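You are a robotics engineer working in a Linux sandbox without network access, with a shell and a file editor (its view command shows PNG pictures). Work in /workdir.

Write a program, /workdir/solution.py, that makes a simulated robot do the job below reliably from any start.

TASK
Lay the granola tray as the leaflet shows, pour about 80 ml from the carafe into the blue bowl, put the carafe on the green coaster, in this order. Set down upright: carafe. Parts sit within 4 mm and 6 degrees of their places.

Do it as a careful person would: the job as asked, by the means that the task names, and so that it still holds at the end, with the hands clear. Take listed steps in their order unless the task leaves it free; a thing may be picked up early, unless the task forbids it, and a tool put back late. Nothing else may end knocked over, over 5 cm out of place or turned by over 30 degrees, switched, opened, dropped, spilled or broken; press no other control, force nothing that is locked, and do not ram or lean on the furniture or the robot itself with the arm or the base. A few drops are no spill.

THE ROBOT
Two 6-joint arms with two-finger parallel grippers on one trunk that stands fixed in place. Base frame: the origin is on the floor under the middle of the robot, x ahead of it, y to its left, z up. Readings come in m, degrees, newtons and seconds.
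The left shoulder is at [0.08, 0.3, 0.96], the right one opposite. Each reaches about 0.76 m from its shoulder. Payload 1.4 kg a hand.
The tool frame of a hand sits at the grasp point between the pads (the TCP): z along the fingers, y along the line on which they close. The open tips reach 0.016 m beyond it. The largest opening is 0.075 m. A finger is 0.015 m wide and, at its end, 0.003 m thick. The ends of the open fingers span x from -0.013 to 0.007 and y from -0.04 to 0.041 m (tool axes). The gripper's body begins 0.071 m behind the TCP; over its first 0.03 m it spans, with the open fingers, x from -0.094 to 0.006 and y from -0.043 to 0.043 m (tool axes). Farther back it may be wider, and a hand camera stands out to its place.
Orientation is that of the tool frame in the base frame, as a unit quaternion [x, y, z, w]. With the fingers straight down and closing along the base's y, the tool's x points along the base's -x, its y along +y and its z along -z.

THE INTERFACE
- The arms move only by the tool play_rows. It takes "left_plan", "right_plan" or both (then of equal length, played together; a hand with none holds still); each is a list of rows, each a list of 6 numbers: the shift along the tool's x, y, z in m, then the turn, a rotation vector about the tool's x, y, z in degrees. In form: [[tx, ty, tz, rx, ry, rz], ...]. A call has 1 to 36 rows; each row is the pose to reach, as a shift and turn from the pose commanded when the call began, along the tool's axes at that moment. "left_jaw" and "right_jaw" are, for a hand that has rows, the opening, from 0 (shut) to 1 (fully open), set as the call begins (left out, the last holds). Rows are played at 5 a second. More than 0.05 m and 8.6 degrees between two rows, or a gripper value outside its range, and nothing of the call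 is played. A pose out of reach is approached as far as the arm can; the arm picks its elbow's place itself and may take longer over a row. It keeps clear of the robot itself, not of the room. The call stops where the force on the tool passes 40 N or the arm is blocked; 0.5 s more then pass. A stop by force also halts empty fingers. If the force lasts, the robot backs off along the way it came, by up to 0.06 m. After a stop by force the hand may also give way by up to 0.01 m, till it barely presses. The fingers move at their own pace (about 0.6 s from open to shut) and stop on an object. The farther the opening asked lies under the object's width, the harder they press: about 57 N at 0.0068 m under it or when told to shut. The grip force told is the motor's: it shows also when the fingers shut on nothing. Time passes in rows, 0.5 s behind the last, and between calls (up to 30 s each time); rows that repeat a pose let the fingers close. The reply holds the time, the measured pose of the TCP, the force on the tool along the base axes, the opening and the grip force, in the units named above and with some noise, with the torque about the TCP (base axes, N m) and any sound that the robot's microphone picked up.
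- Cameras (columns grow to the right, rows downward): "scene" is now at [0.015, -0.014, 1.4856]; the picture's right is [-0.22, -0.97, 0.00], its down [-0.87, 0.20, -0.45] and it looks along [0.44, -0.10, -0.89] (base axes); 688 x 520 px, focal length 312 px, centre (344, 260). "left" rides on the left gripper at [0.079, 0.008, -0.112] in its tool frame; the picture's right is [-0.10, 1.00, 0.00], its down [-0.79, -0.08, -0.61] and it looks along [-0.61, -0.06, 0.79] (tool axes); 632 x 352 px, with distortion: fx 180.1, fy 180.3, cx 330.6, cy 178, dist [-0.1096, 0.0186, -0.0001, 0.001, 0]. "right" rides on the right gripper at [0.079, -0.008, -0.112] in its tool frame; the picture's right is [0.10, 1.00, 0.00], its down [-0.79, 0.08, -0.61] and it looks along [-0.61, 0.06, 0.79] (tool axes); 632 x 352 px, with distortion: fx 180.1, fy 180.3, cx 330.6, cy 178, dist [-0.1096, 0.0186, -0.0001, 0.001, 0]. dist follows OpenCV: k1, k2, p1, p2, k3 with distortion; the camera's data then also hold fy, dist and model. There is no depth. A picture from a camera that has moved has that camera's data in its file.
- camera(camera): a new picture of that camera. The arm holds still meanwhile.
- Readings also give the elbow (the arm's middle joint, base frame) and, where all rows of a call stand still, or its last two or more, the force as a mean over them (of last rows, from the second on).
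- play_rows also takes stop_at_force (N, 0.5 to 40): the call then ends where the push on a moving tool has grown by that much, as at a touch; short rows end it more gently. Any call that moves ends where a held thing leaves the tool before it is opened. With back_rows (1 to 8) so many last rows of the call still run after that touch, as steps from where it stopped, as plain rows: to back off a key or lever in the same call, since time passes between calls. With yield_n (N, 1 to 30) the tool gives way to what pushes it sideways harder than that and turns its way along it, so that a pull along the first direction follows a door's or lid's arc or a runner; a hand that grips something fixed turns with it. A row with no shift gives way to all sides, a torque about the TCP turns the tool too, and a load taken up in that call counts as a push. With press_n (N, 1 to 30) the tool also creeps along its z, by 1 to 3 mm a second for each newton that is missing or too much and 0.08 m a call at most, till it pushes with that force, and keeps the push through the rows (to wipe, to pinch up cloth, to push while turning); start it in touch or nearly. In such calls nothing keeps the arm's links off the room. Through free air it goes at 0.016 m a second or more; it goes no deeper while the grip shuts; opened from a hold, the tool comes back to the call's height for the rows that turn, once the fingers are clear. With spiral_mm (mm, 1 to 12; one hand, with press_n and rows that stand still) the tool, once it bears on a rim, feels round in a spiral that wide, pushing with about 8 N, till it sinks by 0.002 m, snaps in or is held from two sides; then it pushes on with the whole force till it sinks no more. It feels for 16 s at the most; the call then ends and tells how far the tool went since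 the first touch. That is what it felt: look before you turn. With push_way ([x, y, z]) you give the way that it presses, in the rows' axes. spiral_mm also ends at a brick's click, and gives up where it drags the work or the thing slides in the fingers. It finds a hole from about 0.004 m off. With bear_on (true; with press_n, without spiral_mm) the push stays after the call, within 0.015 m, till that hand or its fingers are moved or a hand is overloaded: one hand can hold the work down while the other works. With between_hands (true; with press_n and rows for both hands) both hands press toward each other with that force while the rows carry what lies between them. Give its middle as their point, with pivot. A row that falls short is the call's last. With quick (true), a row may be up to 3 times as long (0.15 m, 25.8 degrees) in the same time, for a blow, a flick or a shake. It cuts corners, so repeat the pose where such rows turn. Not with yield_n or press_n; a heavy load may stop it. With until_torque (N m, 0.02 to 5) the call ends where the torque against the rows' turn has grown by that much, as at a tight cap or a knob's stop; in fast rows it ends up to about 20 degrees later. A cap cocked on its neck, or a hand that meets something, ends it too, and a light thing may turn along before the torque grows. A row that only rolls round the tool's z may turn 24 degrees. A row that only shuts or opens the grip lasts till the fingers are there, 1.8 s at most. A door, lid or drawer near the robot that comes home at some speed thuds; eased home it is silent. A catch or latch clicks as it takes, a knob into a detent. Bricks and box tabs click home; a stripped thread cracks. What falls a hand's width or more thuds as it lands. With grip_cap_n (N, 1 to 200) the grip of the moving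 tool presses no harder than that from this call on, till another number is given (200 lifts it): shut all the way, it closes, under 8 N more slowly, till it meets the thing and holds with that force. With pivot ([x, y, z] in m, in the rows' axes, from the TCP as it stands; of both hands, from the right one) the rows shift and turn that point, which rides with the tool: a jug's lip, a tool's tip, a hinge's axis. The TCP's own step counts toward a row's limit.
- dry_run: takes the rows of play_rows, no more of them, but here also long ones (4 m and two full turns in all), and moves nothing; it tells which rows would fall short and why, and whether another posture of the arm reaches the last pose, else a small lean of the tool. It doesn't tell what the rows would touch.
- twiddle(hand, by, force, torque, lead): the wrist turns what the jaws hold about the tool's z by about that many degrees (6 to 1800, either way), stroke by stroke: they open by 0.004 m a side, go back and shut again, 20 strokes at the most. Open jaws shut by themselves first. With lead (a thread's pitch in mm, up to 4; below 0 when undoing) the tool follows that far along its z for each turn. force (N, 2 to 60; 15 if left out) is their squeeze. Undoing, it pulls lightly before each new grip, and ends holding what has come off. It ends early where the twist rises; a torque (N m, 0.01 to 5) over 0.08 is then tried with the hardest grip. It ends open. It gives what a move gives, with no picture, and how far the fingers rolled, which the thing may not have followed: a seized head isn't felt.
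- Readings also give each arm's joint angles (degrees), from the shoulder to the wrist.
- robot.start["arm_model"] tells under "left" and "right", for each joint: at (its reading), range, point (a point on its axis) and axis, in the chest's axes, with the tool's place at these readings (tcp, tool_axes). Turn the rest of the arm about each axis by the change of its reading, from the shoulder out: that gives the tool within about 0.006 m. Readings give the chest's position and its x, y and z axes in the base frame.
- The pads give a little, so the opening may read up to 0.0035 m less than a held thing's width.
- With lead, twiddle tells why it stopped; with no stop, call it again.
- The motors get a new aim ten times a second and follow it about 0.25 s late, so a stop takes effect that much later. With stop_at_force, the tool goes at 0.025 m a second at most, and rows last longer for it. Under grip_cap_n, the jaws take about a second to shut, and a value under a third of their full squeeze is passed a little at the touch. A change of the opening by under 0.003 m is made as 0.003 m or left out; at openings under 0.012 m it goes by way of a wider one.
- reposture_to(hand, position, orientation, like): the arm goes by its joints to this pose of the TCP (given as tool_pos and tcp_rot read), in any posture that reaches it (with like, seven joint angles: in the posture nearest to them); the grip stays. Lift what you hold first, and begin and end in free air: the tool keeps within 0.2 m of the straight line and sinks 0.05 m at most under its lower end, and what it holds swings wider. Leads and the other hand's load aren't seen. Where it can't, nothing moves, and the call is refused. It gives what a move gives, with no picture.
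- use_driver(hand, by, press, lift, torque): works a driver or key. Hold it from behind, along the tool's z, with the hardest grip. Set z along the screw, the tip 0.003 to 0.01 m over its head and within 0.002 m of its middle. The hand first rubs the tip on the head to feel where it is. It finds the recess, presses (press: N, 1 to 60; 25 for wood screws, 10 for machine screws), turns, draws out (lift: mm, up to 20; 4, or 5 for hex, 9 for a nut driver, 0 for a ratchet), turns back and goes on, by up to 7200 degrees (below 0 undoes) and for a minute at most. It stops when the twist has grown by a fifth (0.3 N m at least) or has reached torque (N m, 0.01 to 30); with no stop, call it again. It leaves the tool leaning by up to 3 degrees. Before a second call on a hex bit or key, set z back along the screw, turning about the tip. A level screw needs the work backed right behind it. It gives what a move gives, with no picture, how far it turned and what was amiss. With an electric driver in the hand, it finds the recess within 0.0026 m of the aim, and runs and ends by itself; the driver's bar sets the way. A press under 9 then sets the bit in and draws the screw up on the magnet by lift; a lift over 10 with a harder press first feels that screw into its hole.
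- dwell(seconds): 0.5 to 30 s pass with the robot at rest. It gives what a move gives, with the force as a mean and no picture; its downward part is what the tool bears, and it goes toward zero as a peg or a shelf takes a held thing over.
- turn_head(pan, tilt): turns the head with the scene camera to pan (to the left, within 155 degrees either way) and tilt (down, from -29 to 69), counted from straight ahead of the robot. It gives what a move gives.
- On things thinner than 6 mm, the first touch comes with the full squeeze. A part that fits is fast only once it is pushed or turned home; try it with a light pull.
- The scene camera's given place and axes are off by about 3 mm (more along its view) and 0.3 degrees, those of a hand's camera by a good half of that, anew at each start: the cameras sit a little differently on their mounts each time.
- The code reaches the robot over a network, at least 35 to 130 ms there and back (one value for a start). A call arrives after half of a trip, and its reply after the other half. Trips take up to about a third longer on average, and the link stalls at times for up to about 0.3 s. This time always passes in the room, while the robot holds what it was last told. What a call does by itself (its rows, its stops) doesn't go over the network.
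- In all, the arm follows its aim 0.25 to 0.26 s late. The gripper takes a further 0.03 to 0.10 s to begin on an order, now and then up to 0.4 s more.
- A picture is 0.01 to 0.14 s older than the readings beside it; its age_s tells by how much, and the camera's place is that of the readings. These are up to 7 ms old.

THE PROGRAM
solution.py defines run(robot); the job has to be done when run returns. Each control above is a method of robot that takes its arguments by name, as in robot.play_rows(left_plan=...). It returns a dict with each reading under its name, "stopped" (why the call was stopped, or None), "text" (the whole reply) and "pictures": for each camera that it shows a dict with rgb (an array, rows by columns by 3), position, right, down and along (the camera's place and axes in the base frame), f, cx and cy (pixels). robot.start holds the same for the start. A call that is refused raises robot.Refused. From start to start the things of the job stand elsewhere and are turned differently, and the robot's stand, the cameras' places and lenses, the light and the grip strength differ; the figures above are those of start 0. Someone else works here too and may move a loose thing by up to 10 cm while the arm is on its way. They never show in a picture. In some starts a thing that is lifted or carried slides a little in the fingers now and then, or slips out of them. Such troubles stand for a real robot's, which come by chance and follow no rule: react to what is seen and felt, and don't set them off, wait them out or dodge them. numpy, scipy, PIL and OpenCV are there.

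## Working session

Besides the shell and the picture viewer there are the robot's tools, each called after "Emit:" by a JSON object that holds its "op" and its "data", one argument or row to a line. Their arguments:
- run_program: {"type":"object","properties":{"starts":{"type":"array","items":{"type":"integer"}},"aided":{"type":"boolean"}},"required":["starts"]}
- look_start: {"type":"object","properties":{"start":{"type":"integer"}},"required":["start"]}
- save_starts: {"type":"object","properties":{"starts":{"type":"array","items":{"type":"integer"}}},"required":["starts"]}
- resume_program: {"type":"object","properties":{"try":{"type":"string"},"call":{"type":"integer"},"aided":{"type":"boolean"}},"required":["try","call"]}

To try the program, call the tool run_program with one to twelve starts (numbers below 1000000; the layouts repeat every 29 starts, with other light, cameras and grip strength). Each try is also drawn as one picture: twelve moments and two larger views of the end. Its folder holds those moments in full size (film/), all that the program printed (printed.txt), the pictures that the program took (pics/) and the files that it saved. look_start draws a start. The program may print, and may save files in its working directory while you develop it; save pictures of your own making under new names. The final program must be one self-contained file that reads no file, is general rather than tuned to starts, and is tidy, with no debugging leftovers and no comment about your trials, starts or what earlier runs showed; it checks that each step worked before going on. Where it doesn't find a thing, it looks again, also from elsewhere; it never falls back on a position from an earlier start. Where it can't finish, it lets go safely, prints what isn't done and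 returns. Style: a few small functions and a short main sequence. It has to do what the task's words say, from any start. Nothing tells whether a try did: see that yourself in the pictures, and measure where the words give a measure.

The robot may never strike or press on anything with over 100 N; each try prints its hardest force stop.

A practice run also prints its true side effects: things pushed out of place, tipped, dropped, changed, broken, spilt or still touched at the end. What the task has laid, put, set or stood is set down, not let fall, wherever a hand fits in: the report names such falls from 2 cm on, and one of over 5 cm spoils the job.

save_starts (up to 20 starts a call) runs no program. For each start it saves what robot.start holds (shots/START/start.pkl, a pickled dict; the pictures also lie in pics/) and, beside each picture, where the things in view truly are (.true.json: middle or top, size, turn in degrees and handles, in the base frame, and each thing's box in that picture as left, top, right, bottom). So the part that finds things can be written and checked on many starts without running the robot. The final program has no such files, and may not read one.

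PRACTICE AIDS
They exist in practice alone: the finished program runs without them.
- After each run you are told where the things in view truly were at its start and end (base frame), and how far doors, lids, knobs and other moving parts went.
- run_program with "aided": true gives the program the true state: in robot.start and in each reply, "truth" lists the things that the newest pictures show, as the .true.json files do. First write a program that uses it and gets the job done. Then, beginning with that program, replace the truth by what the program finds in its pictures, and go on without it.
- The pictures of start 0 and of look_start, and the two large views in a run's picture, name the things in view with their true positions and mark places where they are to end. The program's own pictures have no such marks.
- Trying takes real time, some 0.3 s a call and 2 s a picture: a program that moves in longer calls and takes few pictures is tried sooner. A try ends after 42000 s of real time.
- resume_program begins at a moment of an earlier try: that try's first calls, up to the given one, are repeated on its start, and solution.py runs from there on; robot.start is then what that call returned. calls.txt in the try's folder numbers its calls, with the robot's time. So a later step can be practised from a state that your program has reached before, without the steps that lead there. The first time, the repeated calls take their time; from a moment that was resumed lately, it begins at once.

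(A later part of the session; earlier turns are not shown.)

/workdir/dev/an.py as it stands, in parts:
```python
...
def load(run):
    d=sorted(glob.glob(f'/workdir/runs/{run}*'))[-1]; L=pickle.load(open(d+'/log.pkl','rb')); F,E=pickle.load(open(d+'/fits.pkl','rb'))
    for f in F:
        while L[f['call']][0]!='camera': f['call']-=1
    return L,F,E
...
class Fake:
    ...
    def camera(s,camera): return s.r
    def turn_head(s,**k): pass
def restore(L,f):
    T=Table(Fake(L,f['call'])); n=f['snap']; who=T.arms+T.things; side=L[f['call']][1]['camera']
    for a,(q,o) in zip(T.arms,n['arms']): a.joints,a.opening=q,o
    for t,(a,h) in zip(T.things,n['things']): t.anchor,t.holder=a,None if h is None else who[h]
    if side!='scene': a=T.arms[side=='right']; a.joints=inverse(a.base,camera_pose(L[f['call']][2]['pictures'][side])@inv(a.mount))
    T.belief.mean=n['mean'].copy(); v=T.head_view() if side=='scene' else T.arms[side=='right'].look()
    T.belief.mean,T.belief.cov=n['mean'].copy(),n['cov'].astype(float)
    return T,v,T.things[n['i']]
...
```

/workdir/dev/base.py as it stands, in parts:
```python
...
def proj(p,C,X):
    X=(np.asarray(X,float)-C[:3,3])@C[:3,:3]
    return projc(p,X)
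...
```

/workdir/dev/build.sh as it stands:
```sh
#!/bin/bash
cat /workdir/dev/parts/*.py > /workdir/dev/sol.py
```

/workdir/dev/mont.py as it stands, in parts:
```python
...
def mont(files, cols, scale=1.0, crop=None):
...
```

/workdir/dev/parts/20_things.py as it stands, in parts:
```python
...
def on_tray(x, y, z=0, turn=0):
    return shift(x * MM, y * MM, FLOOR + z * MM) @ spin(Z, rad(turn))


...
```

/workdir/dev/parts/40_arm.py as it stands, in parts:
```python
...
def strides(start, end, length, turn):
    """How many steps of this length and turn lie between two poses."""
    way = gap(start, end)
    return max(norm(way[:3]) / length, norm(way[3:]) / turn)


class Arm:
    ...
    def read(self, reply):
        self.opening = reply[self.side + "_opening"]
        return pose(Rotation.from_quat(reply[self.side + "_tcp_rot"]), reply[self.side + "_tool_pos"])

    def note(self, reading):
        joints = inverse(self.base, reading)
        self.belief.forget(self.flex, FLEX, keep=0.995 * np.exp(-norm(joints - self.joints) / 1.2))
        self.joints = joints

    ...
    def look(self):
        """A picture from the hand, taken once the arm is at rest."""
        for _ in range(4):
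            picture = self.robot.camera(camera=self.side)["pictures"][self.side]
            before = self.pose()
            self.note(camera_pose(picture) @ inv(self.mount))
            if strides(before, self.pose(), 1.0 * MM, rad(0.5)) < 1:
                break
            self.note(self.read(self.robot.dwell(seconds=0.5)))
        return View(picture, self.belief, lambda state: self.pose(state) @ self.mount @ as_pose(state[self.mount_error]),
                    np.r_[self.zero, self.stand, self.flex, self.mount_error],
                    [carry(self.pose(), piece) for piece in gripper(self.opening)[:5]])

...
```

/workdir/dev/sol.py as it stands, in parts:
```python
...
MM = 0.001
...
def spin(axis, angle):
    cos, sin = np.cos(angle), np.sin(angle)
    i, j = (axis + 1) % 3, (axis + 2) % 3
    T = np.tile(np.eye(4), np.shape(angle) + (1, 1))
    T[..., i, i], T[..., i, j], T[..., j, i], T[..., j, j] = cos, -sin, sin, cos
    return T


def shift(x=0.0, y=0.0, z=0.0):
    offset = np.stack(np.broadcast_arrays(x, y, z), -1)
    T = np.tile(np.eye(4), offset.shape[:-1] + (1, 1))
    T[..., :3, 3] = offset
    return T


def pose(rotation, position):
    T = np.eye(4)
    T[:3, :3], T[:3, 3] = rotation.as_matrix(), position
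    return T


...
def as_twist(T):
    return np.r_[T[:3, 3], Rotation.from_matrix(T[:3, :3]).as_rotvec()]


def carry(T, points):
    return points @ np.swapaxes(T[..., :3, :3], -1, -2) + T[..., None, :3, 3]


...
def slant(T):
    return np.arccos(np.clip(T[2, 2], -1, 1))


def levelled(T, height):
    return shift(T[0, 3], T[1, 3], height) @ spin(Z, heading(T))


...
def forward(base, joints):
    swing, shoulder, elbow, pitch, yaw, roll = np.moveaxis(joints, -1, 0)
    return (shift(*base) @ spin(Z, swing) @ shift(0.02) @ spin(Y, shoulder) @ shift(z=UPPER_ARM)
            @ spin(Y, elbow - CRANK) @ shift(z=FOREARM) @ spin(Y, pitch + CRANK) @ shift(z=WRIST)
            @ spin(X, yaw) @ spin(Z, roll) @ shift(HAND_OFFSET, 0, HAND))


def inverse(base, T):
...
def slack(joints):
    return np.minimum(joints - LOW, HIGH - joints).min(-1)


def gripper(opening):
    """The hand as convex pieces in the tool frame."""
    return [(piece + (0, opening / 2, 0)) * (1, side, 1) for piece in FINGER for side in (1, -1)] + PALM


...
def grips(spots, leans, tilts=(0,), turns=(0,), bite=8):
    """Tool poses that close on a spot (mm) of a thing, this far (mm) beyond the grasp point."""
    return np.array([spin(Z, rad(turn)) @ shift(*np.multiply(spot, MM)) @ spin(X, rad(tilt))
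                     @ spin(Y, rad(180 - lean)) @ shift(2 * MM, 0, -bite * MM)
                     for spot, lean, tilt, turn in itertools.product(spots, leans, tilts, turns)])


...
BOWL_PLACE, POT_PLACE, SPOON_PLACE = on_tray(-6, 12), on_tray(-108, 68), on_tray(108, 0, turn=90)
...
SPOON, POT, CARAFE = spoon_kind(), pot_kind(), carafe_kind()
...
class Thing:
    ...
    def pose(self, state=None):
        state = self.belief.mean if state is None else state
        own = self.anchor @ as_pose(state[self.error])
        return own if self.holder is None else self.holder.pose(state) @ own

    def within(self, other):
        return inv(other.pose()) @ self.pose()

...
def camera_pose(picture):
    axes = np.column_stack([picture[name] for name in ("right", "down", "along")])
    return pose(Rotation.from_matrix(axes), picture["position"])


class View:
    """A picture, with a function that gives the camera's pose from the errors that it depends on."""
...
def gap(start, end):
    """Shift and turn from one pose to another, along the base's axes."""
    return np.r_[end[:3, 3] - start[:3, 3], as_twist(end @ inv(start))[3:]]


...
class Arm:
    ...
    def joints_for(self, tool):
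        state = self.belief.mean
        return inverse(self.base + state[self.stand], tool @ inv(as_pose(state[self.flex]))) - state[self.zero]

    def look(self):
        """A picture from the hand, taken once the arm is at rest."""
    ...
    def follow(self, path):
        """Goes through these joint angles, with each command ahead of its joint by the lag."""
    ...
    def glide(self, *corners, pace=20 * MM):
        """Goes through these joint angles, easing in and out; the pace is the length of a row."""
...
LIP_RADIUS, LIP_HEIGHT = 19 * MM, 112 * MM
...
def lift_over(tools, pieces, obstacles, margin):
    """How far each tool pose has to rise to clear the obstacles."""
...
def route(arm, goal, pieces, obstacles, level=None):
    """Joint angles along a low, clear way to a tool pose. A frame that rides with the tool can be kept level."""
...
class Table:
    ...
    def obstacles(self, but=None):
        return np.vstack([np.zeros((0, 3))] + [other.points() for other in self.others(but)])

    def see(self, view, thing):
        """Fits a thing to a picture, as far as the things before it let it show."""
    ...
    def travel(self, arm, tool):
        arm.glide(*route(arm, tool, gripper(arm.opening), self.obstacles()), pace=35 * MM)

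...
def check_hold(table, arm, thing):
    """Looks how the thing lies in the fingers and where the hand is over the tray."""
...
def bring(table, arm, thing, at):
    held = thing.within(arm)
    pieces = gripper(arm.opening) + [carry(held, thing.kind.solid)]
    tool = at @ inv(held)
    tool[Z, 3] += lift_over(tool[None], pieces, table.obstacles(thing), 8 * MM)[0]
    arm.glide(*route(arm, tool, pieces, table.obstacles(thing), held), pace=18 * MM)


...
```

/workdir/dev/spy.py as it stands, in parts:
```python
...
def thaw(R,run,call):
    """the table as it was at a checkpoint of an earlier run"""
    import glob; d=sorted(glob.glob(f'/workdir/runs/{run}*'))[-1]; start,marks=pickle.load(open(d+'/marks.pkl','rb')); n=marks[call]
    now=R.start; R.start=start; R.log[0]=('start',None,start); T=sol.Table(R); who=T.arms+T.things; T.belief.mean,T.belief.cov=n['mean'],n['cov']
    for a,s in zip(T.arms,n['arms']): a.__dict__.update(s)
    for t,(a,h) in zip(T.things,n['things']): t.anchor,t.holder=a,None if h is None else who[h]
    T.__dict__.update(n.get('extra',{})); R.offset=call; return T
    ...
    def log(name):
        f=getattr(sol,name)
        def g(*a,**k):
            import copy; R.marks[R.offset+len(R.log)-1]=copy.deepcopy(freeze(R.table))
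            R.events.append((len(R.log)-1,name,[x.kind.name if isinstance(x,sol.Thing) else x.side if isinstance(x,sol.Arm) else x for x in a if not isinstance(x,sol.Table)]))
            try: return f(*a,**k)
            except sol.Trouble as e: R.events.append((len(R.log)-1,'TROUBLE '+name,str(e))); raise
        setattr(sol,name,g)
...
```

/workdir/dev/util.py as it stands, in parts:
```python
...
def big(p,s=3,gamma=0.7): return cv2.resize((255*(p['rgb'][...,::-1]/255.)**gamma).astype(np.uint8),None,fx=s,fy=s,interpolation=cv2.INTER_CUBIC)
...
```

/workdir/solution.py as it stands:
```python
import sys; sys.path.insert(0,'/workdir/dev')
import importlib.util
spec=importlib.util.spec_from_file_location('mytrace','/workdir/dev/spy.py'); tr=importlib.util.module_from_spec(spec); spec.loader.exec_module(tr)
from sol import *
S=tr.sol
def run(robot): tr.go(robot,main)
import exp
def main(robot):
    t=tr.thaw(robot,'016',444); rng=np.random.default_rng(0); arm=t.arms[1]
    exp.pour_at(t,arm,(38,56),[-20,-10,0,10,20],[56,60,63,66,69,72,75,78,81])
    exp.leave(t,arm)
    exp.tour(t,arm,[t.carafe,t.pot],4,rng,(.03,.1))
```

```bash
cd /workdir/dev; python - <<'E'
from an import *
L,F,E=load('017')
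print([(i,k['camera'][0]) for i,(n,k,r) in enumerate(L) if n=='camera' and i<70])
for i in (31,33,35): print(i,L[i][2]['text'].split('time_s')[0][:400], L[i][2]['right_joint angles'])
ims=[]
for c in [i for i,(n,k,r) in enumerate(L) if n=='camera' and k['camera']=='left' and 21<i<60][:12]:
    p=L[c][2]['pictures']['left']; C=camera_pose(p); uv=U.proj(p,C,np.array([[.472,-.056,.80]]))[0]
    im=cv2.resize(cv2.getRectSubPix(p['rgb'][...,::-1].copy(),(130,110),tuple(uv)),(520,440),interpolation=cv2.INTER_CUBIC)[::-1,::-1]; im=(255*(im/255)**.7).astype(np.uint8).copy(); cv2.putText(im,str(c),(5,20),0,.7,(0,255,255),2); ims.append(im)
cv2.imwrite('a.png',U.mont(ims,3,1))
E
```

```text
[(2, 'r'), (4, 'r'), (6, 'r'), (8, 'r'), (11, 'r'), (13, 'r'), (15, 'r'), (17, 'r'), (20, 'l'), (22, 'l'), (24, 'l'), (26, 'l'), (28, 'l'), (30, 'l'), (32, 'l'), (34, 'l'), (36, 'l'), (38, 'l'), (40, 'r'), (42, 'r'), (44, 'r'), (46, 'r'), (48, 'l'), (50, 'l'), (52, 'l'), (56, 'r'), (58, 'r'), (60, 'r'), (62, 'r'), (66, 'r'), (68, 'r')]
31  [30.0, 50.4, 0.0, 73.7, 48.0, 105.9, -74.4]
33  [30.0, 50.4, 0.0, 73.6, 48.0, 106.1, -74.4]
35  [30.0, 50.4, 0.0, 73.6, 48.0, 106.1, -74.4]
```

View /workdir/dev/a.png

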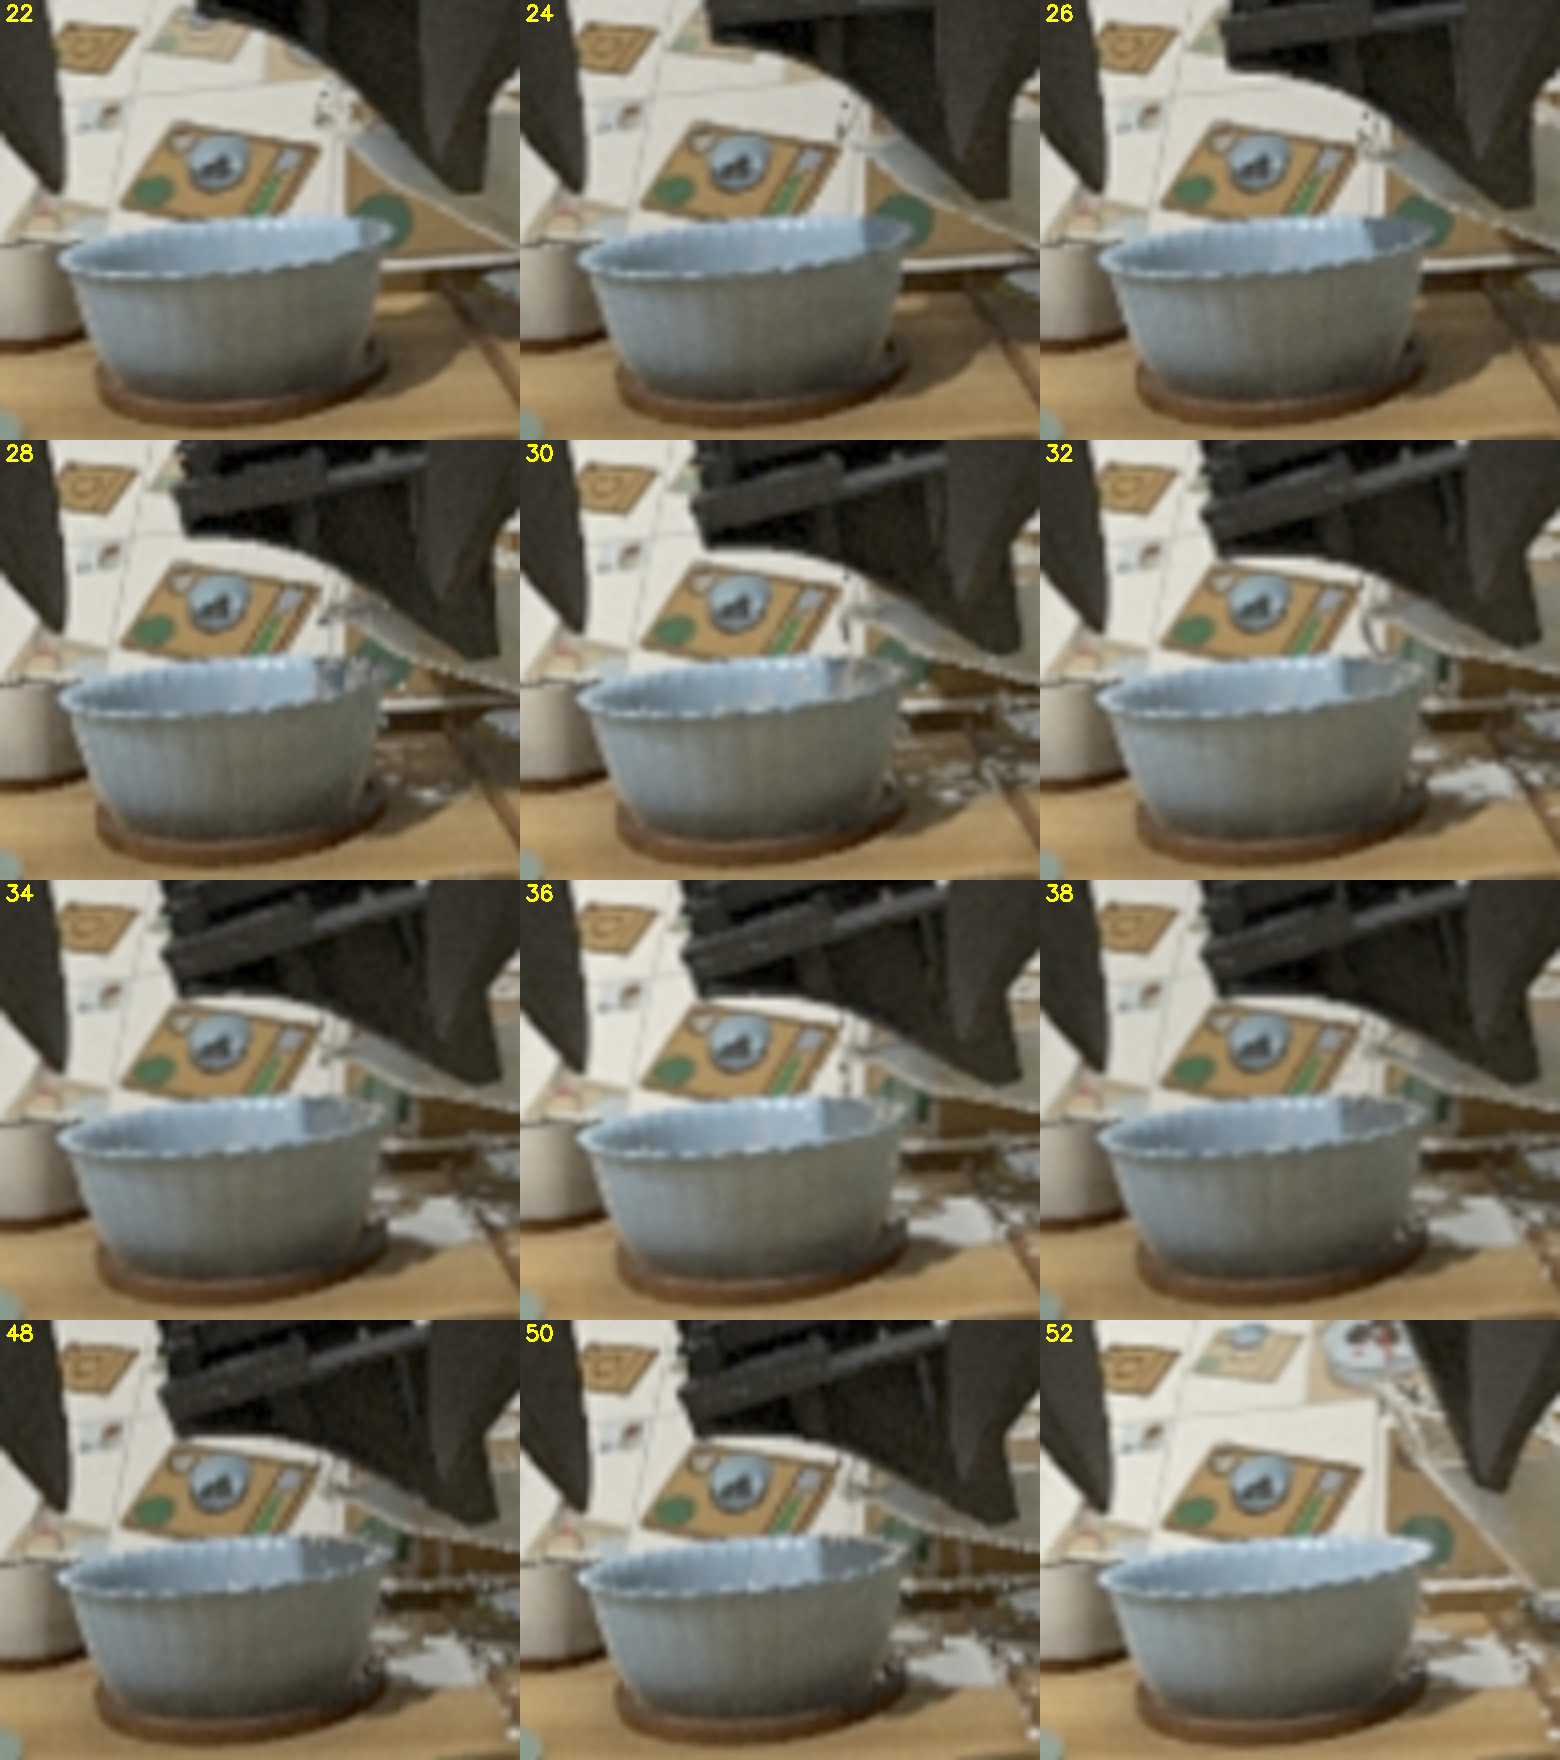

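```bash
cd /workdir/dev; python - <<'E'
from an import *
L,F,E=load('017')
print(L[33][2]['text'][:900])
cams=[i for i,(n,k,r) in enumerate(L) if n=='camera']; print(cams[-14:])
ims=[U.big(list(L[c][2]['pictures'].values())[0],1.3,.8)[::-1,::-1] for c in (32,46,62,cams[-7],cams[-4],cams[-1])]
cv2.imwrite('a.png',U.mont(ims,2,1))
E
```

```text
time_s: 622.9
left_tool_pos: [0.3537, -0.096, 0.8398]
left_tcp_rot: [-0.153, 0.872, 0.086, 0.456]
left_ft_force: [-0.2, 2.8, 0.4]
left_torque: [-0.06, 0.04, -0.01]
left_opening: 0.0749
left_grip_force: 0.0
left_joint angles: [66.5, 52.5, 0.0, 68.8, 54.6, 145.2, 84.4]
left_elbow: [0.1508, 0.0889, 1.121]
right_tool_pos: [0.5181, -0.1357, 0.8192]
right_tcp_rot: [0.775, -0.613, 0.155, -0.01]
right_ft_force: [-3.2, -2.6, -2.0]
right_torque: [0.04, 0.07, 0.03]
right_opening: 0.0509
right_grip_force: 42.7
right_joint angles: [30.0, 50.4, 0.0, 73.6, 48.0, 106.1, -74.4]
right_elbow: [0.2541, -0.1881, 1.1279]
right hand out of reach, approached as far as the arm can: row 1 (row 1: the arm would meet the other arm; short by 0.004 m and 1.0 degrees)
right joints allow a turn about the tool's z of: [0.0, -40.0]
chest position: [0.0001, 0.0002, 0.9601]
chest axes: [[1.0, 0.0, 0.0], [0.0, 1.0, 0.0], [0
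[113, 115, 117, 119, 122, 124, 126, 128, 130, 132, 135, 137, 139, 141]
```

View /workdir/dev/a.png

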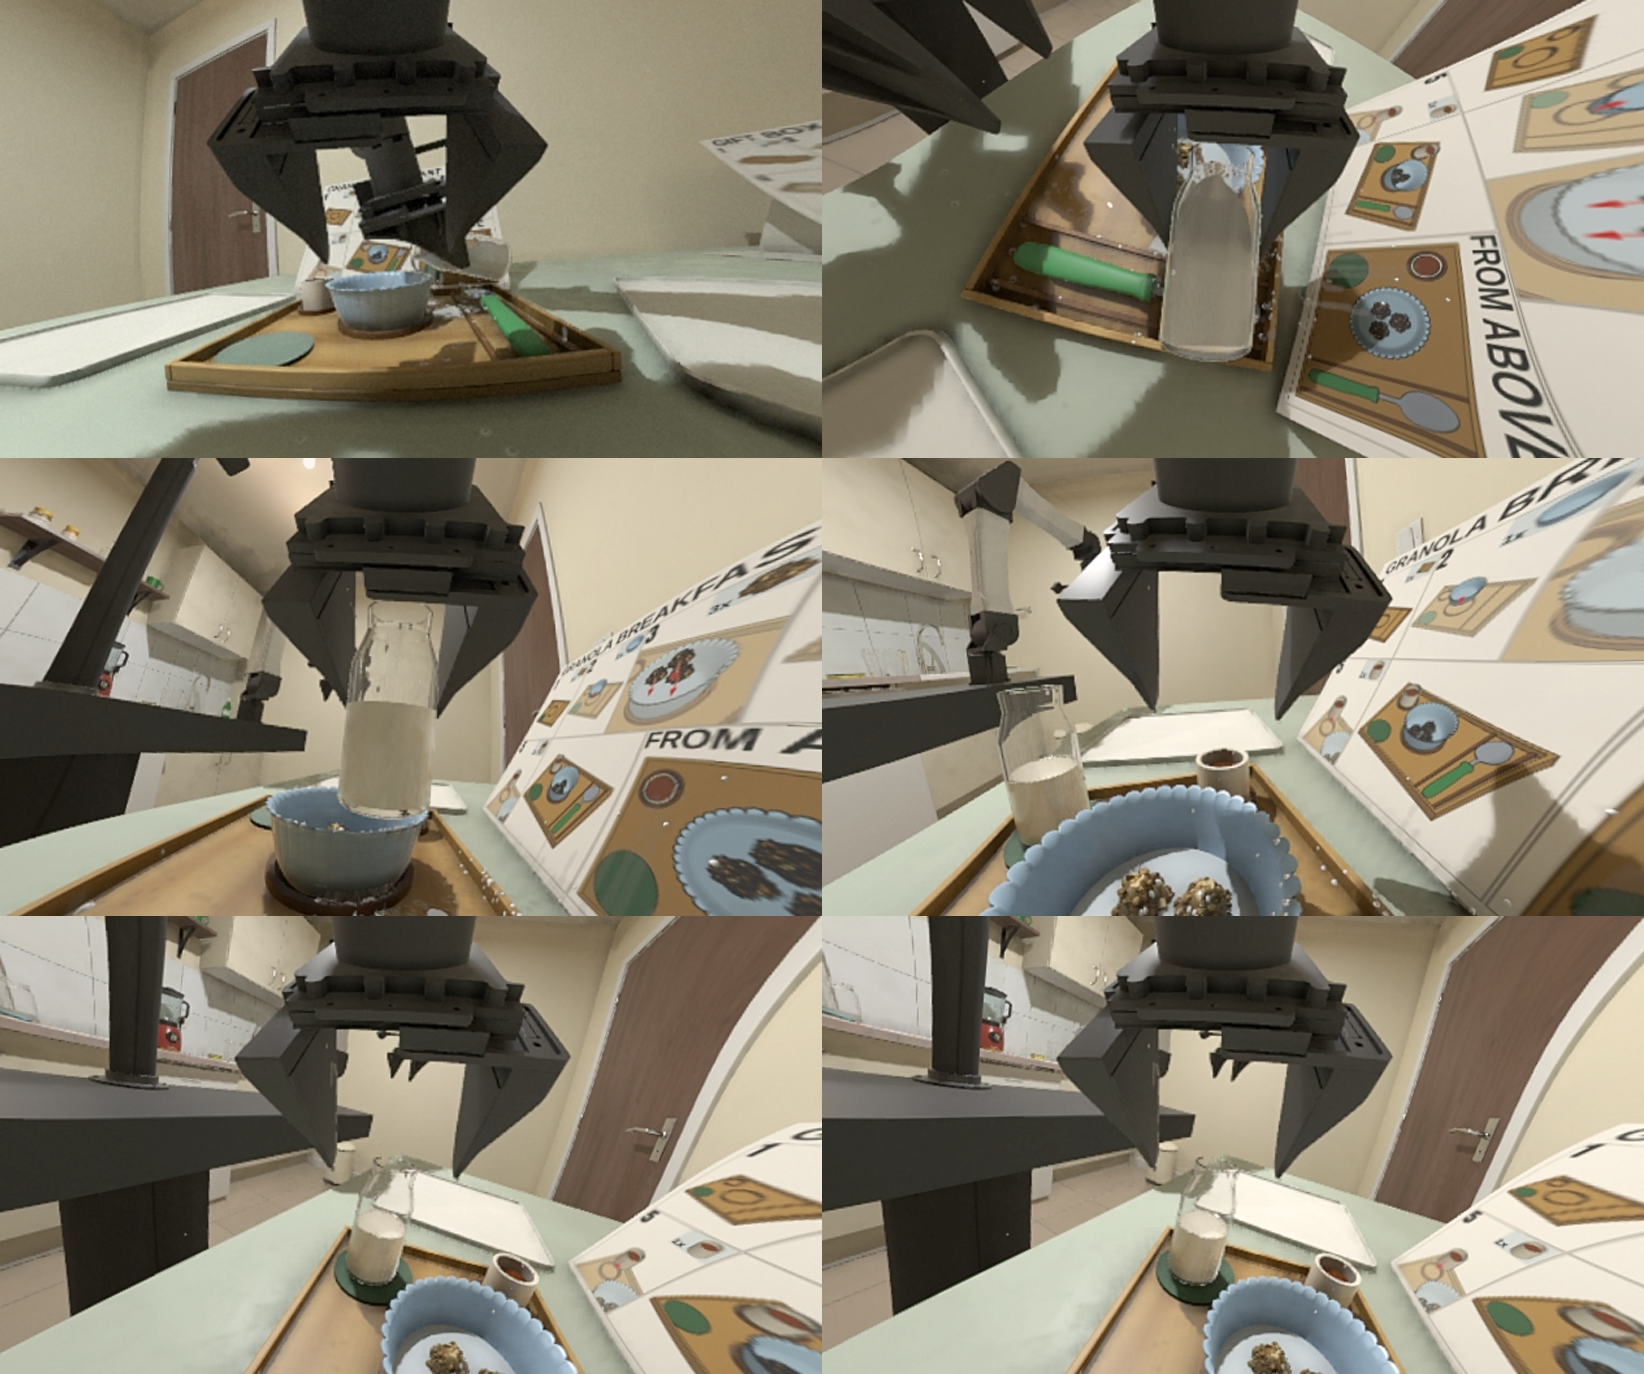

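```bash
cd /workdir; cat >> dev/exp.py <<'E'
def pour2(t,arm,lip,gapd,way,side,end,rate,margin=7,wait=3,back=25):
    """lip: (radius, height) mm; rate in degrees a second"""
    c=t.carafe; ob=t.obstacles(c); held=c.within(arm); pieces=gripper(arm.opening)+[carry(held,CARAFE.solid)]; gapd,way,side=rad([gapd,way,side])
    def tools(tl):
        T=t.tray.pose()@BOWL_PLACE@spin(Z,gapd)@shift(lip[0]*MM,0,lip[1]*MM)@spin(Z,np.pi+way)@spin(Y,rad(np.array(tl,float)))@shift(-LIP_RADIUS,0,-LIP_HEIGHT)@spin(Z,-side)@inv(held)
        return shift(z=lift_over(T,pieces,t.obstacles(c),margin*MM))@T
    print('slack',deg(slack(arm.joints_for(tools([0,45,70,end])))).round())
    arm.glide(*route(arm,shift(z=.01)@tools([0])[0],pieces,ob,held),pace=18*MM)
    S.check_hold(t,arm,c); held=c.within(arm); print('level look',len(t.robot.log)-1)
    arm.glide(*arm.joints_for(shift(z=.006)@tools([10,20,30,40,45])),pace=12*MM)
    v=arm.look(); t.see(v,t.tray); t.see(v,c); held=c.within(arm)
    def tell():
        r=t.robot.log[-1][2]; T0=[x for x in t.robot.start['truth'] if 'bamboo' in x['name']][0]; G=shift(*T0['centre'][:2],.74)@spin(Z,rad(T0['yaw']))@inv(t.tray.pose())
        print(len(t.robot.log)-1,round(deg(slant(c.pose())),1),[(x['tilt'],np.round((np.array(x['centre'])-(G@c.pose()@[0,0,.056,1])[:3])*1e3).tolist()) for x in r['truth'] if x['name']=='carafe'])
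    tell()
    arm.follow(arm.joints_for(tools(np.linspace(45,end,int((end-45)/rate*5)+1)[1:])))
    t.robot.camera(camera='right'); t.robot.dwell(seconds=wait); t.see(arm.look(),t.tray); tell()
    arm.follow(arm.joints_for(shift(z=.004)@tools(np.linspace(end,45,int((end-45)/back*5)+1)[1:])))
    arm.glide(*arm.joints_for(shift(z=.006)@tools(np.linspace(45,0,6)[1:])),pace=15*MM)
    S.check_hold(t,arm,c); print('level look',len(t.robot.log)-1)
def inspect(t):
    right,left=t.arms[::-1]; c=t.carafe; held=c.within(right)
    S.bring(t,right,c,levelled(shift(.42,-.42)@spin(Z,0),.8))
    for az,back in ((-30,70),(-80,60)):
        t.travel(left,shift(*t.bowl.pose()[:3,3])@spin(Z,rad(az))@grips([(-back+50,0,130)],[-8])[0]); left.look()
E
cp dev/head.txt solution.py; cat >> solution.py <<'E'
import exp
def main(robot):
    t=tr.thaw(robot,'016',444); arm=t.arms[1]
    exp.pour2(t,arm,(0,56),30,-20,15,81,8)
    exp.inspect(t)
E
cat > dev/last2.py <<'E'
from an import *
L,F,E=load(sys.argv[1]); cams=[i for i,(n,k,r) in enumerate(L) if n=='camera' and k['camera']=='left']
ims=[U.big(L[c][2]['pictures']['left'],2,.9)[::-1,::-1][150:,100:1164] for c in cams[-2:]]
cv2.imwrite('/workdir/dev/a.png',U.mont(ims,1,1))
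E
cd dev; python - <<'E'
from an import *
L,F,E=load('017')
mount=inv(pose(Rotation.from_quat(L[0][2]['right_tcp_rot']),L[0][2]['right_tool_pos']))@camera_pose(L[0][2]['pictures']['right']); last=None
for i,(n,k,r) in enumerate(L[:19]):
    if i==0: continue
    T=camera_pose(r['pictures']['right'])@inv(mount) if n=='camera' and k['camera']=='right' else pose(Rotation.from_quat(r['right_tcp_rot']),r['right_tool_pos']) if 'right_tcp_rot' in r else None
    if last is not None and T is not None: g=gap(last,T); print(i,n,g[:3]*1e3,deg(g[3:]))
    last=T if T is not None else last
E
```

```text
2 camera [ 1.1 -0.  -1. ] [-0.1 -0.1  0.2]
3 dwell [-1.1  0.1  1. ] [ 0.1 -0.  -0. ]
4 camera [ 1.1 -0.  -1. ] [-0.1  0.   0.1]
5 dwell [-1.   0.1  1. ] [ 0.1 -0.  -0.1]
6 camera [ 1.1 -0.  -1. ] [-0.1  0.   0.1]
7 dwell [-1.1  0.1  1. ] [ 0.1 -0.  -0.1]
8 camera [ 1.  -0.  -1.1] [-0.1  0.   0.1]
9 dwell [-1.   0.1  1.1] [ 0.2  0.1 -0. ]
10 play_rows [  9.8 -30.3 -38.4] [-41.2 -17.    3.6]
11 camera [ 1.2  0.4 -0.2] [-0.1 -0.   0.1]
12 dwell [-1.1 -0.3  0.5] [0.1 0.  0.1]
13 camera [ 1.3  0.5 -0.2] [-0.1 -0.1 -0.1]
14 dwell [-1.1 -0.3  0.4] [ 0.1 -0.1  0. ]
15 camera [ 1.2  0.2 -0.2] [-0.1  0.1 -0. ]
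16 dwell [-1.  -0.   0.5] [ 0.1 -0.1  0. ]
17 camera [ 1.2  0.2 -0.3] [-0.1  0.  -0. ]
18 dwell [-1.  -0.1  0.6] [ 0.1 -0.  -0. ]
```

Emit:
{"op": "resume_program", "data": {
  "try": "016_start15",
  "call": 444,
  "aided": true
}}

```text
start 15: the program ran to its end; ended at 647 s after 45 calls; force stops 0; side effects: breakfast bottle is still touched; breakfast bowl is still touched; picture: runs/018_start15/film.png
truly, at the start (base frame, m): blue bowl middle [0.504, 0.252, 0.768], turned -88.0 degrees; breakfast spoon middle [0.423, -0.495, 0.754], turned -23.0 degrees; syrup pot middle [0.404, -0.362, 0.766], turned -113.0 degrees; large granola cluster middle [0.365, 0.362, 0.755], turned -88.0 degrees; large granola cluster middle [0.348, 0.292, 0.755], turned -38.0 degrees; large granola cluster middle [0.37, 0.223, 0.755], turned 12.0 degrees; bamboo granola tray middle [0.461, -0.057, 0.75], turned -78.0 degrees; carafe middle [0.543, -0.405, 0.8], turned -113.0 degrees; green coaster top [0.377, 0.028, 0.752], turned 102.0 degrees; breakfast parts tray middle [0.442, 0.295, 0.745], turned -88.0 degrees; breakfast fittings tray middle [0.453, -0.426, 0.745], turned -113.0 degrees; breakfast leaflet middle [0.722, 0.003, 0.873], turned -90.0 degrees
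truly, at the end (base frame, m): blue bowl middle [0.471, -0.054, 0.772], turned -90.0 degrees; breakfast spoon middle [0.485, -0.167, 0.758], turned 11.0 degrees; syrup pot middle [0.507, 0.059, 0.77], turned 19.0 degrees; bamboo granola tray middle [0.461, -0.06, 0.75], turned -78.0 degrees; carafe middle [0.414, -0.414, 0.849], turned -129.0 degrees; green coaster top [0.378, 0.025, 0.752], turned 102.0 degrees; breakfast fittings tray middle [0.453, -0.426, 0.745], turned -113.0 degrees; breakfast parts tray middle [0.443, 0.295, 0.745], turned -88.0 degrees; breakfast leaflet middle [0.722, 0.003, 0.873], turned -90.0 degrees; granola bar middle [0.61, -0.77, 0.748], turned -87.0 degrees
slack [27. 33. 33. 31.]
level look 9
18 44.6 [(47, [2.0, 0.0, -4.0])]
29 80.9 [(83, [2.0, -2.0, -4.0])]
level look 39
```

```bash
cd /workdir/dev; python - <<'E'
from an import *
L,F,E=load('014'); last={}; out=[]
for i,(n,k,r) in enumerate(L):
    for h in('left','right'):
        if h+'_tcp_rot' in r: last[h]=(pose(Rotation.from_quat(r[h+'_tcp_rot']),r[h+'_tool_pos']),r[h+'_grip_force'],r[h+'_opening'])
    if n=='camera' and k['camera']!='scene':
        h=k['camera']; m=inv(pose(Rotation.from_quat(L[0][2][h+'_tcp_rot']),L[0][2][h+'_tool_pos']))@camera_pose(L[0][2]['pictures'][h])
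        g=as_twist(inv(last[h][0])@camera_pose(r['pictures'][h])@inv(m))
        if norm(g[:3])>.0005: out.append('%d %dN %s %.1f'%(i,last[h][1],g[:3]*1e3,deg(norm(g[3:]))))
print('; '.join(out)); print(L[-3][2]['right_joint angles'],L[-3][2]['right_tool_pos'], L[-1][2].keys())
L,F,E=load('018'); cams=[i for i,(n,k,r) in enumerate(L) if n=='camera']; print(cams)
ims=[U.big(list(L[c][2]['pictures'].values())[0],1.3,.8)[::-1,::-1] for c in (18,20,29,39,cams[-2],cams[-1]) if L[c][0]=='camera']
cv2.imwrite('a.png',U.mont(ims,2,1))
E
```

```text
25 36N [ 0.3 -0.2 -0.4] 0.1; 31 38N [ 0.5 -0.  -0.3] 0.1; 35 38N [ 0.5 -0.2  0.1] 0.1; 45 0N [ 0.   0.6 -0. ] 0.2; 49 0N [0.  0.7 0.1] 0.2; 56 0N [ 0.3  0.7 -0.1] 0.2; 59 6N [-0.   0.6 -0.4] 0.1; 61 6N [-0.1  0.5 -0.1] 0.2; 64 7N [ 0.1 -0.4 -0.3] 0.2; 66 7N [ 0.4 -0.3 -0.2] 0.1; 68 6N [ 1.  -0.1  0.5] 0.2; 70 7N [ 0.4 -0.4 -0.4] 0.1; 73 6N [ 0.4 -0.4 -0.3] 0.2; 79 0N [ 0.2 -0.5 -0.4] 0.0; 82 0N [ 0.9  0.1 -0.8] 0.1; 84 0N [ 0.9  0.  -0.9] 0.1; 86 0N [ 1.   0.1 -0.8] 0.1; 88 0N [ 1.   0.1 -0.8] 0.1; 92 0N [ 1.  -0.1 -0.6] 0.1; 94 0N [ 1.  -0.1 -0.5] 0.1; 96 0N [ 1.  -0.2 -0.5] 0.1; 98 0N [ 1.  -0.1 -0.5] 0.1; 110 0N [ 0.9 -0.1 -0.5] 0.1; 112 0N [ 0.9 -0.2 -0.5] 0.1; 114 0N [ 1.  -0.2 -0.5] 0.1; 116 0N [ 1.  -0.2 -0.5] 0.1; 119 2N [ 1.  -0.1 -0.5] 0.1; 121 3N [ 0.9  0.  -0.6] 0.1; 123 3N [ 0.9  0.  -0.6] 0.1; 125 2N [ 0.9  0.  -0.7] 0.1; 128 3N [ 1.  -0.1 -0.5] 0.1; 130 3N [ 1.   0.  -0.4] 0.1; 132 3N [ 1.  -0.1 -0.5] 0.1; 134 3N [ 1.  -0.  -0.5] 0.2; 138 3N [-0.   0.9 -0.3] 0.2; 140 2N [-0.   1.  -0.2] 0.1; 150 3N [ 0.   0.8 -0.3] 0.2; 154 0N [ 0.1  0.7 -0.2] 0.2; 157 0N [ 0.   0.8 -0.2] 0.2; 160 0N [-0.3  0.3 -0.1] 0.2; 172 0N [-0.1  0.5 -0.3] 0.1; 176 6N [-0.3  0.5  0.1] 0.2; 187 6N [-0.5  0.2 -0.3] 0.2; 199 0N [-0.4 -0.5  0.4] 0.0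; 201 0N [-0.2 -0.6  0.6] 0.2; 206 0N [0.7 0.2 0. ] 0.1; 219 21N [ 0.5  0.  -0.2] 0.1; 247 0N [ 1.1 -0.4 -0.7] 0.0; 249 0N [ 1.2 -0.4 -0.6] 0.1; 251 0N [ 1.2 -0.4 -0.6] 0.1; 253 0N [ 1.2 -0.4 -0.6] 0.1; 257 0N [ 0.7  0.1 -0.2] 0.1; 262 0N [ 1.  -0.1 -0.6] 0.1; 264 0N [ 1.  -0.1 -0.6] 0.1; 266 0N [ 1.1 -0.1 -0.5] 0.2; 268 0N [ 1.  -0.1 -0.6] 0.1; 274 18N [ 1.  -0.3 -0.5] 0.1; 276 17N [ 1.  -0.3 -0.5] 0.1; 278 17N [ 0.9 -0.2 -0.5] 0.1; 280 17N [ 0.9 -0.2 -0.5] 0.1; 283 17N [ 1.  -0.6 -0.4] 0.1; 285 17N [ 1.  -0.5 -0.4] 0.1; 287 18N [ 1.  -0.5 -0.4] 0.1; 289 18N [ 1.  -0.3 -0.3] 0.1; 293 16N [ 0.  -0.4  0.4] 0.1; 295 15N [ 0.  -0.6  0.5] 0.1; 299 16N [-0.2 -0.6  0.5] 0.1; 305 16N [ 0.1 -0.5  0.5] 0.0; 319 0N [-0.1 -0.7  0.5] 0.2; 336 42N [ 0.2 -0.4  0.3] 0.1; 353 39N [0.8 0.  0.1] 0.1; 365 39N [0.3 0.4 0.2] 0.2; 379 0N [0.7 0.3 0.3] 0.1; 382 0N [ 0.6 -0.  -0. ] 0.2; 411 40N [ 0.6  0.2 -0.3] 0.2; 423 40N [ 0.7 -0.1  0.2] 0.1; 427 0N [0.4 0.3 0.2] 0.1
[-69.8, 0.5, 0.0, 94.9, 70.7, 90.1, 0.1] [0.1587, -0.5695, 1.0165] dict_keys(['stopped', 'text', 'taken', 'truth', 'pictures'])
[2, 4, 6, 8, 11, 13, 15, 17, 20, 22, 24, 26, 28, 32, 34, 36, 38, 43, 45]
```

View /workdir/dev/a.png

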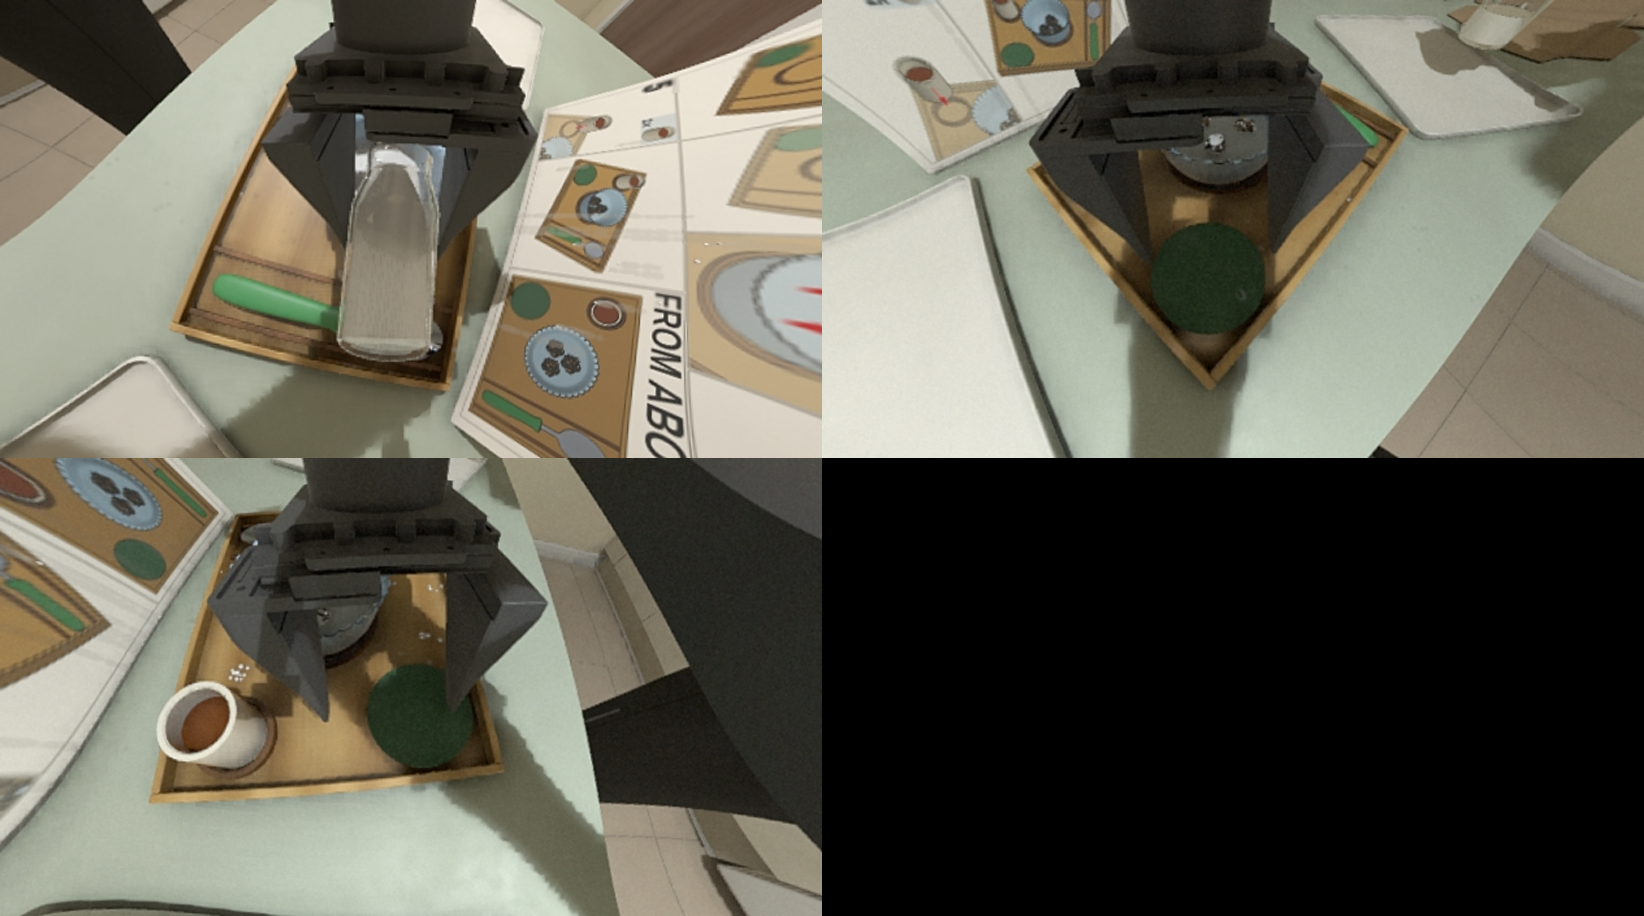

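```bash
cd /workdir/dev; python - <<'E'
from an import *
np.set_printoptions(precision=2)
for run in ('014','016','013'):
  L,F,E=load(run)
  for H in('left','right'):
    last=None; A=[];b=[];W=[];Rs=[]
    for i,(n,k,r) in enumerate(L):
        if H+'_tcp_rot' in r and i>0: last=pose(Rotation.from_quat(r[H+'_tcp_rot']),r[H+'_tool_pos'])
        if n=='camera' and k['camera']==H and last is not None:
            C=camera_pose(r['pictures'][H]); A.append(np.c_[last[:3,:3],np.eye(3)]); b.append(C[:3,3]-last[:3,3]); W.append(as_twist(inv(last)@C)[3:])
    if len(A)<5: continue
    A=np.vstack(A); b=np.concatenate(b); x=np.linalg.lstsq(A,b,rcond=None)[0]; x0=np.linalg.lstsq(A[:,:3],b,rcond=None)[0]
    print(run,H,len(b)//3,x*1e3,'rms',(A@x-b).std()*1e3,'without',(A[:,:3]@x0-b).std()*1e3,'rot sd',deg(np.std(W,0)))
L,F,E=load('018')
for i in range(39,45): print(i,L[i][0],L[i][2].get('left_tool_pos'),L[i][2].get('left_joint angles'),[l for l in L[i][2]['text'].split('\n') if 'reach' in l])
E
```

```text
014 left 59 [  78.89    7.73 -112.49    0.24   -0.46   -0.58] rms 0.1899745940915377 without 0.3394856921777623 rot sd [0.09 0.06 0.05]
014 right 55 [  78.91   -7.75 -112.42    0.22    0.82   -0.49] rms 0.17035970252727892 without 0.3452685849983416 rot sd [0.06 0.05 0.06]
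016 left 8 [  78.93    7.69 -112.22    0.24   -0.37   -0.38] rms 0.15074439167468218 without 0.23820059060922483 rot sd [0.04 0.07 0.05]
016 right 52 [  78.9    -7.77 -112.42    0.27    0.73   -0.48] rms 0.160617283123736 without 0.3455234638687579 rot sd [0.06 0.04 0.05]
013 left 60 [  78.99    7.7  -112.17    0.16   -0.34   -0.23] rms 0.20134609938606401 without 0.25308036451398624 rot sd [0.08 0.07 0.04]
013 right 53 [  79.15   -7.68 -111.9     0.23    0.55    0.12] rms 0.3239380131654965 without 0.38465015053539653 rot sd [0.13 0.07 0.07]
39 dwell [0.1575, 0.5748, 1.0174] [-70.3, 1.0, 0.0, 94.3, 70.2, 90.3, 0.2] []
40 play_rows [0.1574, 0.5749, 1.0174] [-70.3, 1.0, 0.0, 94.3, 70.3, 90.3, 0.2] []
41 play_rows [0.1574, 0.5749, 1.0174] [-70.3, 1.0, 0.0, 94.3, 70.3, 90.3, 0.2] []
42 play_rows [0.3845, 0.0221, 0.7926] [38.7, 73.0, 0.0, 35.4, 84.7, 87.8, 9.4] []
43 camera None None []
44 play_rows [0.4027, 0.0332, 0.7952] [43.1, 74.5, 0.0, 32.4, 87.4, 94.6, -35.8] []
```

```bash
cd /workdir/dev; python - <<'E'
p='parts/40_arm.py'; s=open(p).read()
a=s.index("        for _ in range(4):\n            picture"); b=s.index("        return View(picture")
s=s[:a]+'''        for _ in range(4):
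            picture = self.robot.camera(camera=self.side)["pictures"][self.side]
            if strides(forward(self.base, self.joints), camera_pose(picture) @ inv(self.mount), 2 * MM, rad(0.45)) < 1:
                break
            self.note(self.read(self.robot.dwell(seconds=0.5)))
'''+s[b:]
open(p,'w').write(s)
s=open('an.py').read()
s=s.replace("    if side!='scene': a=T.arms[side=='right']; a.joints=inverse(a.base,camera_pose(L[f['call']][2]['pictures'][side])@inv(a.mount))\n","    if side!='scene': a=T.arms[side=='right']; a.read=lambda r:forward(a.base,a.joints)\n")
s=s.replace("    def turn_head(s,**k): pass","    def turn_head(s,**k): pass\n    def dwell(s,**k): pass")
open('an.py','w').write(s)
s=open('exp.py').read()
s=s.replace("wait=3,back=25):","wait=3,back=25,place=BOWL_PLACE):").replace("T=t.tray.pose()@BOWL_PLACE@spin(Z,gapd)@shift(lip","T=t.tray.pose()@place@spin(Z,gapd)@shift(lip")
open('exp.py','w').write(s)
E
./build.sh; cd ..; cp dev/head.txt solution.py; cat >> solution.py <<'E'
import exp
def main(robot):
    t=tr.thaw(robot,'016',444); arm=t.arms[1]
    exp.pour2(t,arm,(0,110),30,-20,15,80,8,place=on_tray(290,20))
E
```

```text
(no output)
```

Emit:
{"op": "resume_program", "data": {
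  "try": "016_start15",
  "call": 444,
  "aided": true
}}

```text
start 15: the program ran to its end; ended at 612 s after 12 calls; force stops 0; side effects: spilled 31 ml or g; breakfast bottle is still touched; something was spilt; picture: runs/019_start15/film.png
truly, at the start (base frame, m): blue bowl middle [0.504, 0.252, 0.768], turned -88.0 degrees; breakfast spoon middle [0.423, -0.495, 0.754], turned -23.0 degrees; syrup pot middle [0.404, -0.362, 0.766], turned -113.0 degrees; large granola cluster middle [0.365, 0.362, 0.755], turned -88.0 degrees; large granola cluster middle [0.348, 0.292, 0.755], turned -38.0 degrees; large granola cluster middle [0.37, 0.223, 0.755], turned 12.0 degrees; bamboo granola tray middle [0.461, -0.057, 0.75], turned -78.0 degrees; carafe middle [0.543, -0.405, 0.8], turned -113.0 degrees; green coaster top [0.377, 0.028, 0.752], turned 102.0 degrees; breakfast parts tray middle [0.442, 0.295, 0.745], turned -88.0 degrees; breakfast fittings tray middle [0.453, -0.426, 0.745], turned -113.0 degrees; breakfast leaflet middle [0.722, 0.003, 0.873], turned -90.0 degrees
truly, at the end (base frame, m): blue bowl middle [0.472, -0.046, 0.772], turned -85.0 degrees; breakfast spoon middle [0.484, -0.163, 0.758], turned 11.0 degrees; syrup pot middle [0.507, 0.062, 0.77], turned 19.0 degrees; large granola cluster middle [0.464, -0.07, 0.763], turned 97.0 degrees; large granola cluster middle [0.461, -0.035, 0.763], turned 2.0 degrees; large granola cluster middle [0.491, -0.04, 0.763], turned 105.0 degrees; bamboo granola tray middle [0.461, -0.056, 0.75], turned -78.0 degrees; carafe middle [0.557, -0.345, 0.775], turned -10.0 degrees; green coaster top [0.377, 0.028, 0.752], turned 102.0 degrees; breakfast fittings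 tray middle [0.454, -0.425, 0.745], turned -113.0 degrees; breakfast leaflet middle [0.722, 0.003, 0.873], turned -90.0 degrees
slack [-33.   5.   7.   7.]
level look 2
5 45.8 [(56, [-2.0, -2.0, -2.0])]
9 79.9 [(90, [-2.0, -2.0, -0.0])]
EXC Trouble('the carafe is no longer seen in the fingers') [('main', 10), ('check_hold', 916)]
```

```bash
cd /workdir; cp dev/head.txt solution.py; cat >> solution.py <<'E'
import exp
def main(robot):
    t=tr.thaw(robot,'016',444); arm=t.arms[1]; held=t.carafe.within(arm); opts=[]
    for x in (-60,0,60):
      place=on_tray(x,-150)
      for way in range(0,360,10):
        for side in (-30,-15,0,15,30):
            tl=np.array([0,25,45,60,80]); T=t.tray.pose()@place@shift(0,0,.15)@spin(Z,np.pi+rad(way))@spin(Y,rad(tl))@shift(-LIP_RADIUS,0,-LIP_HEIGHT)@spin(Z,-rad(side))@inv(held)
            opts.append((slack(arm.joints_for(T)).min(),x,way,side))
    s,x,way,side=max(opts); print(deg(s),x,way,side)
    exp.pour2(t,arm,(0,150),0,way,side,80,8,place=on_tray(x,-150))
    robot.dwell(seconds=5); arm.look()
E
```

```text
(no output)
```

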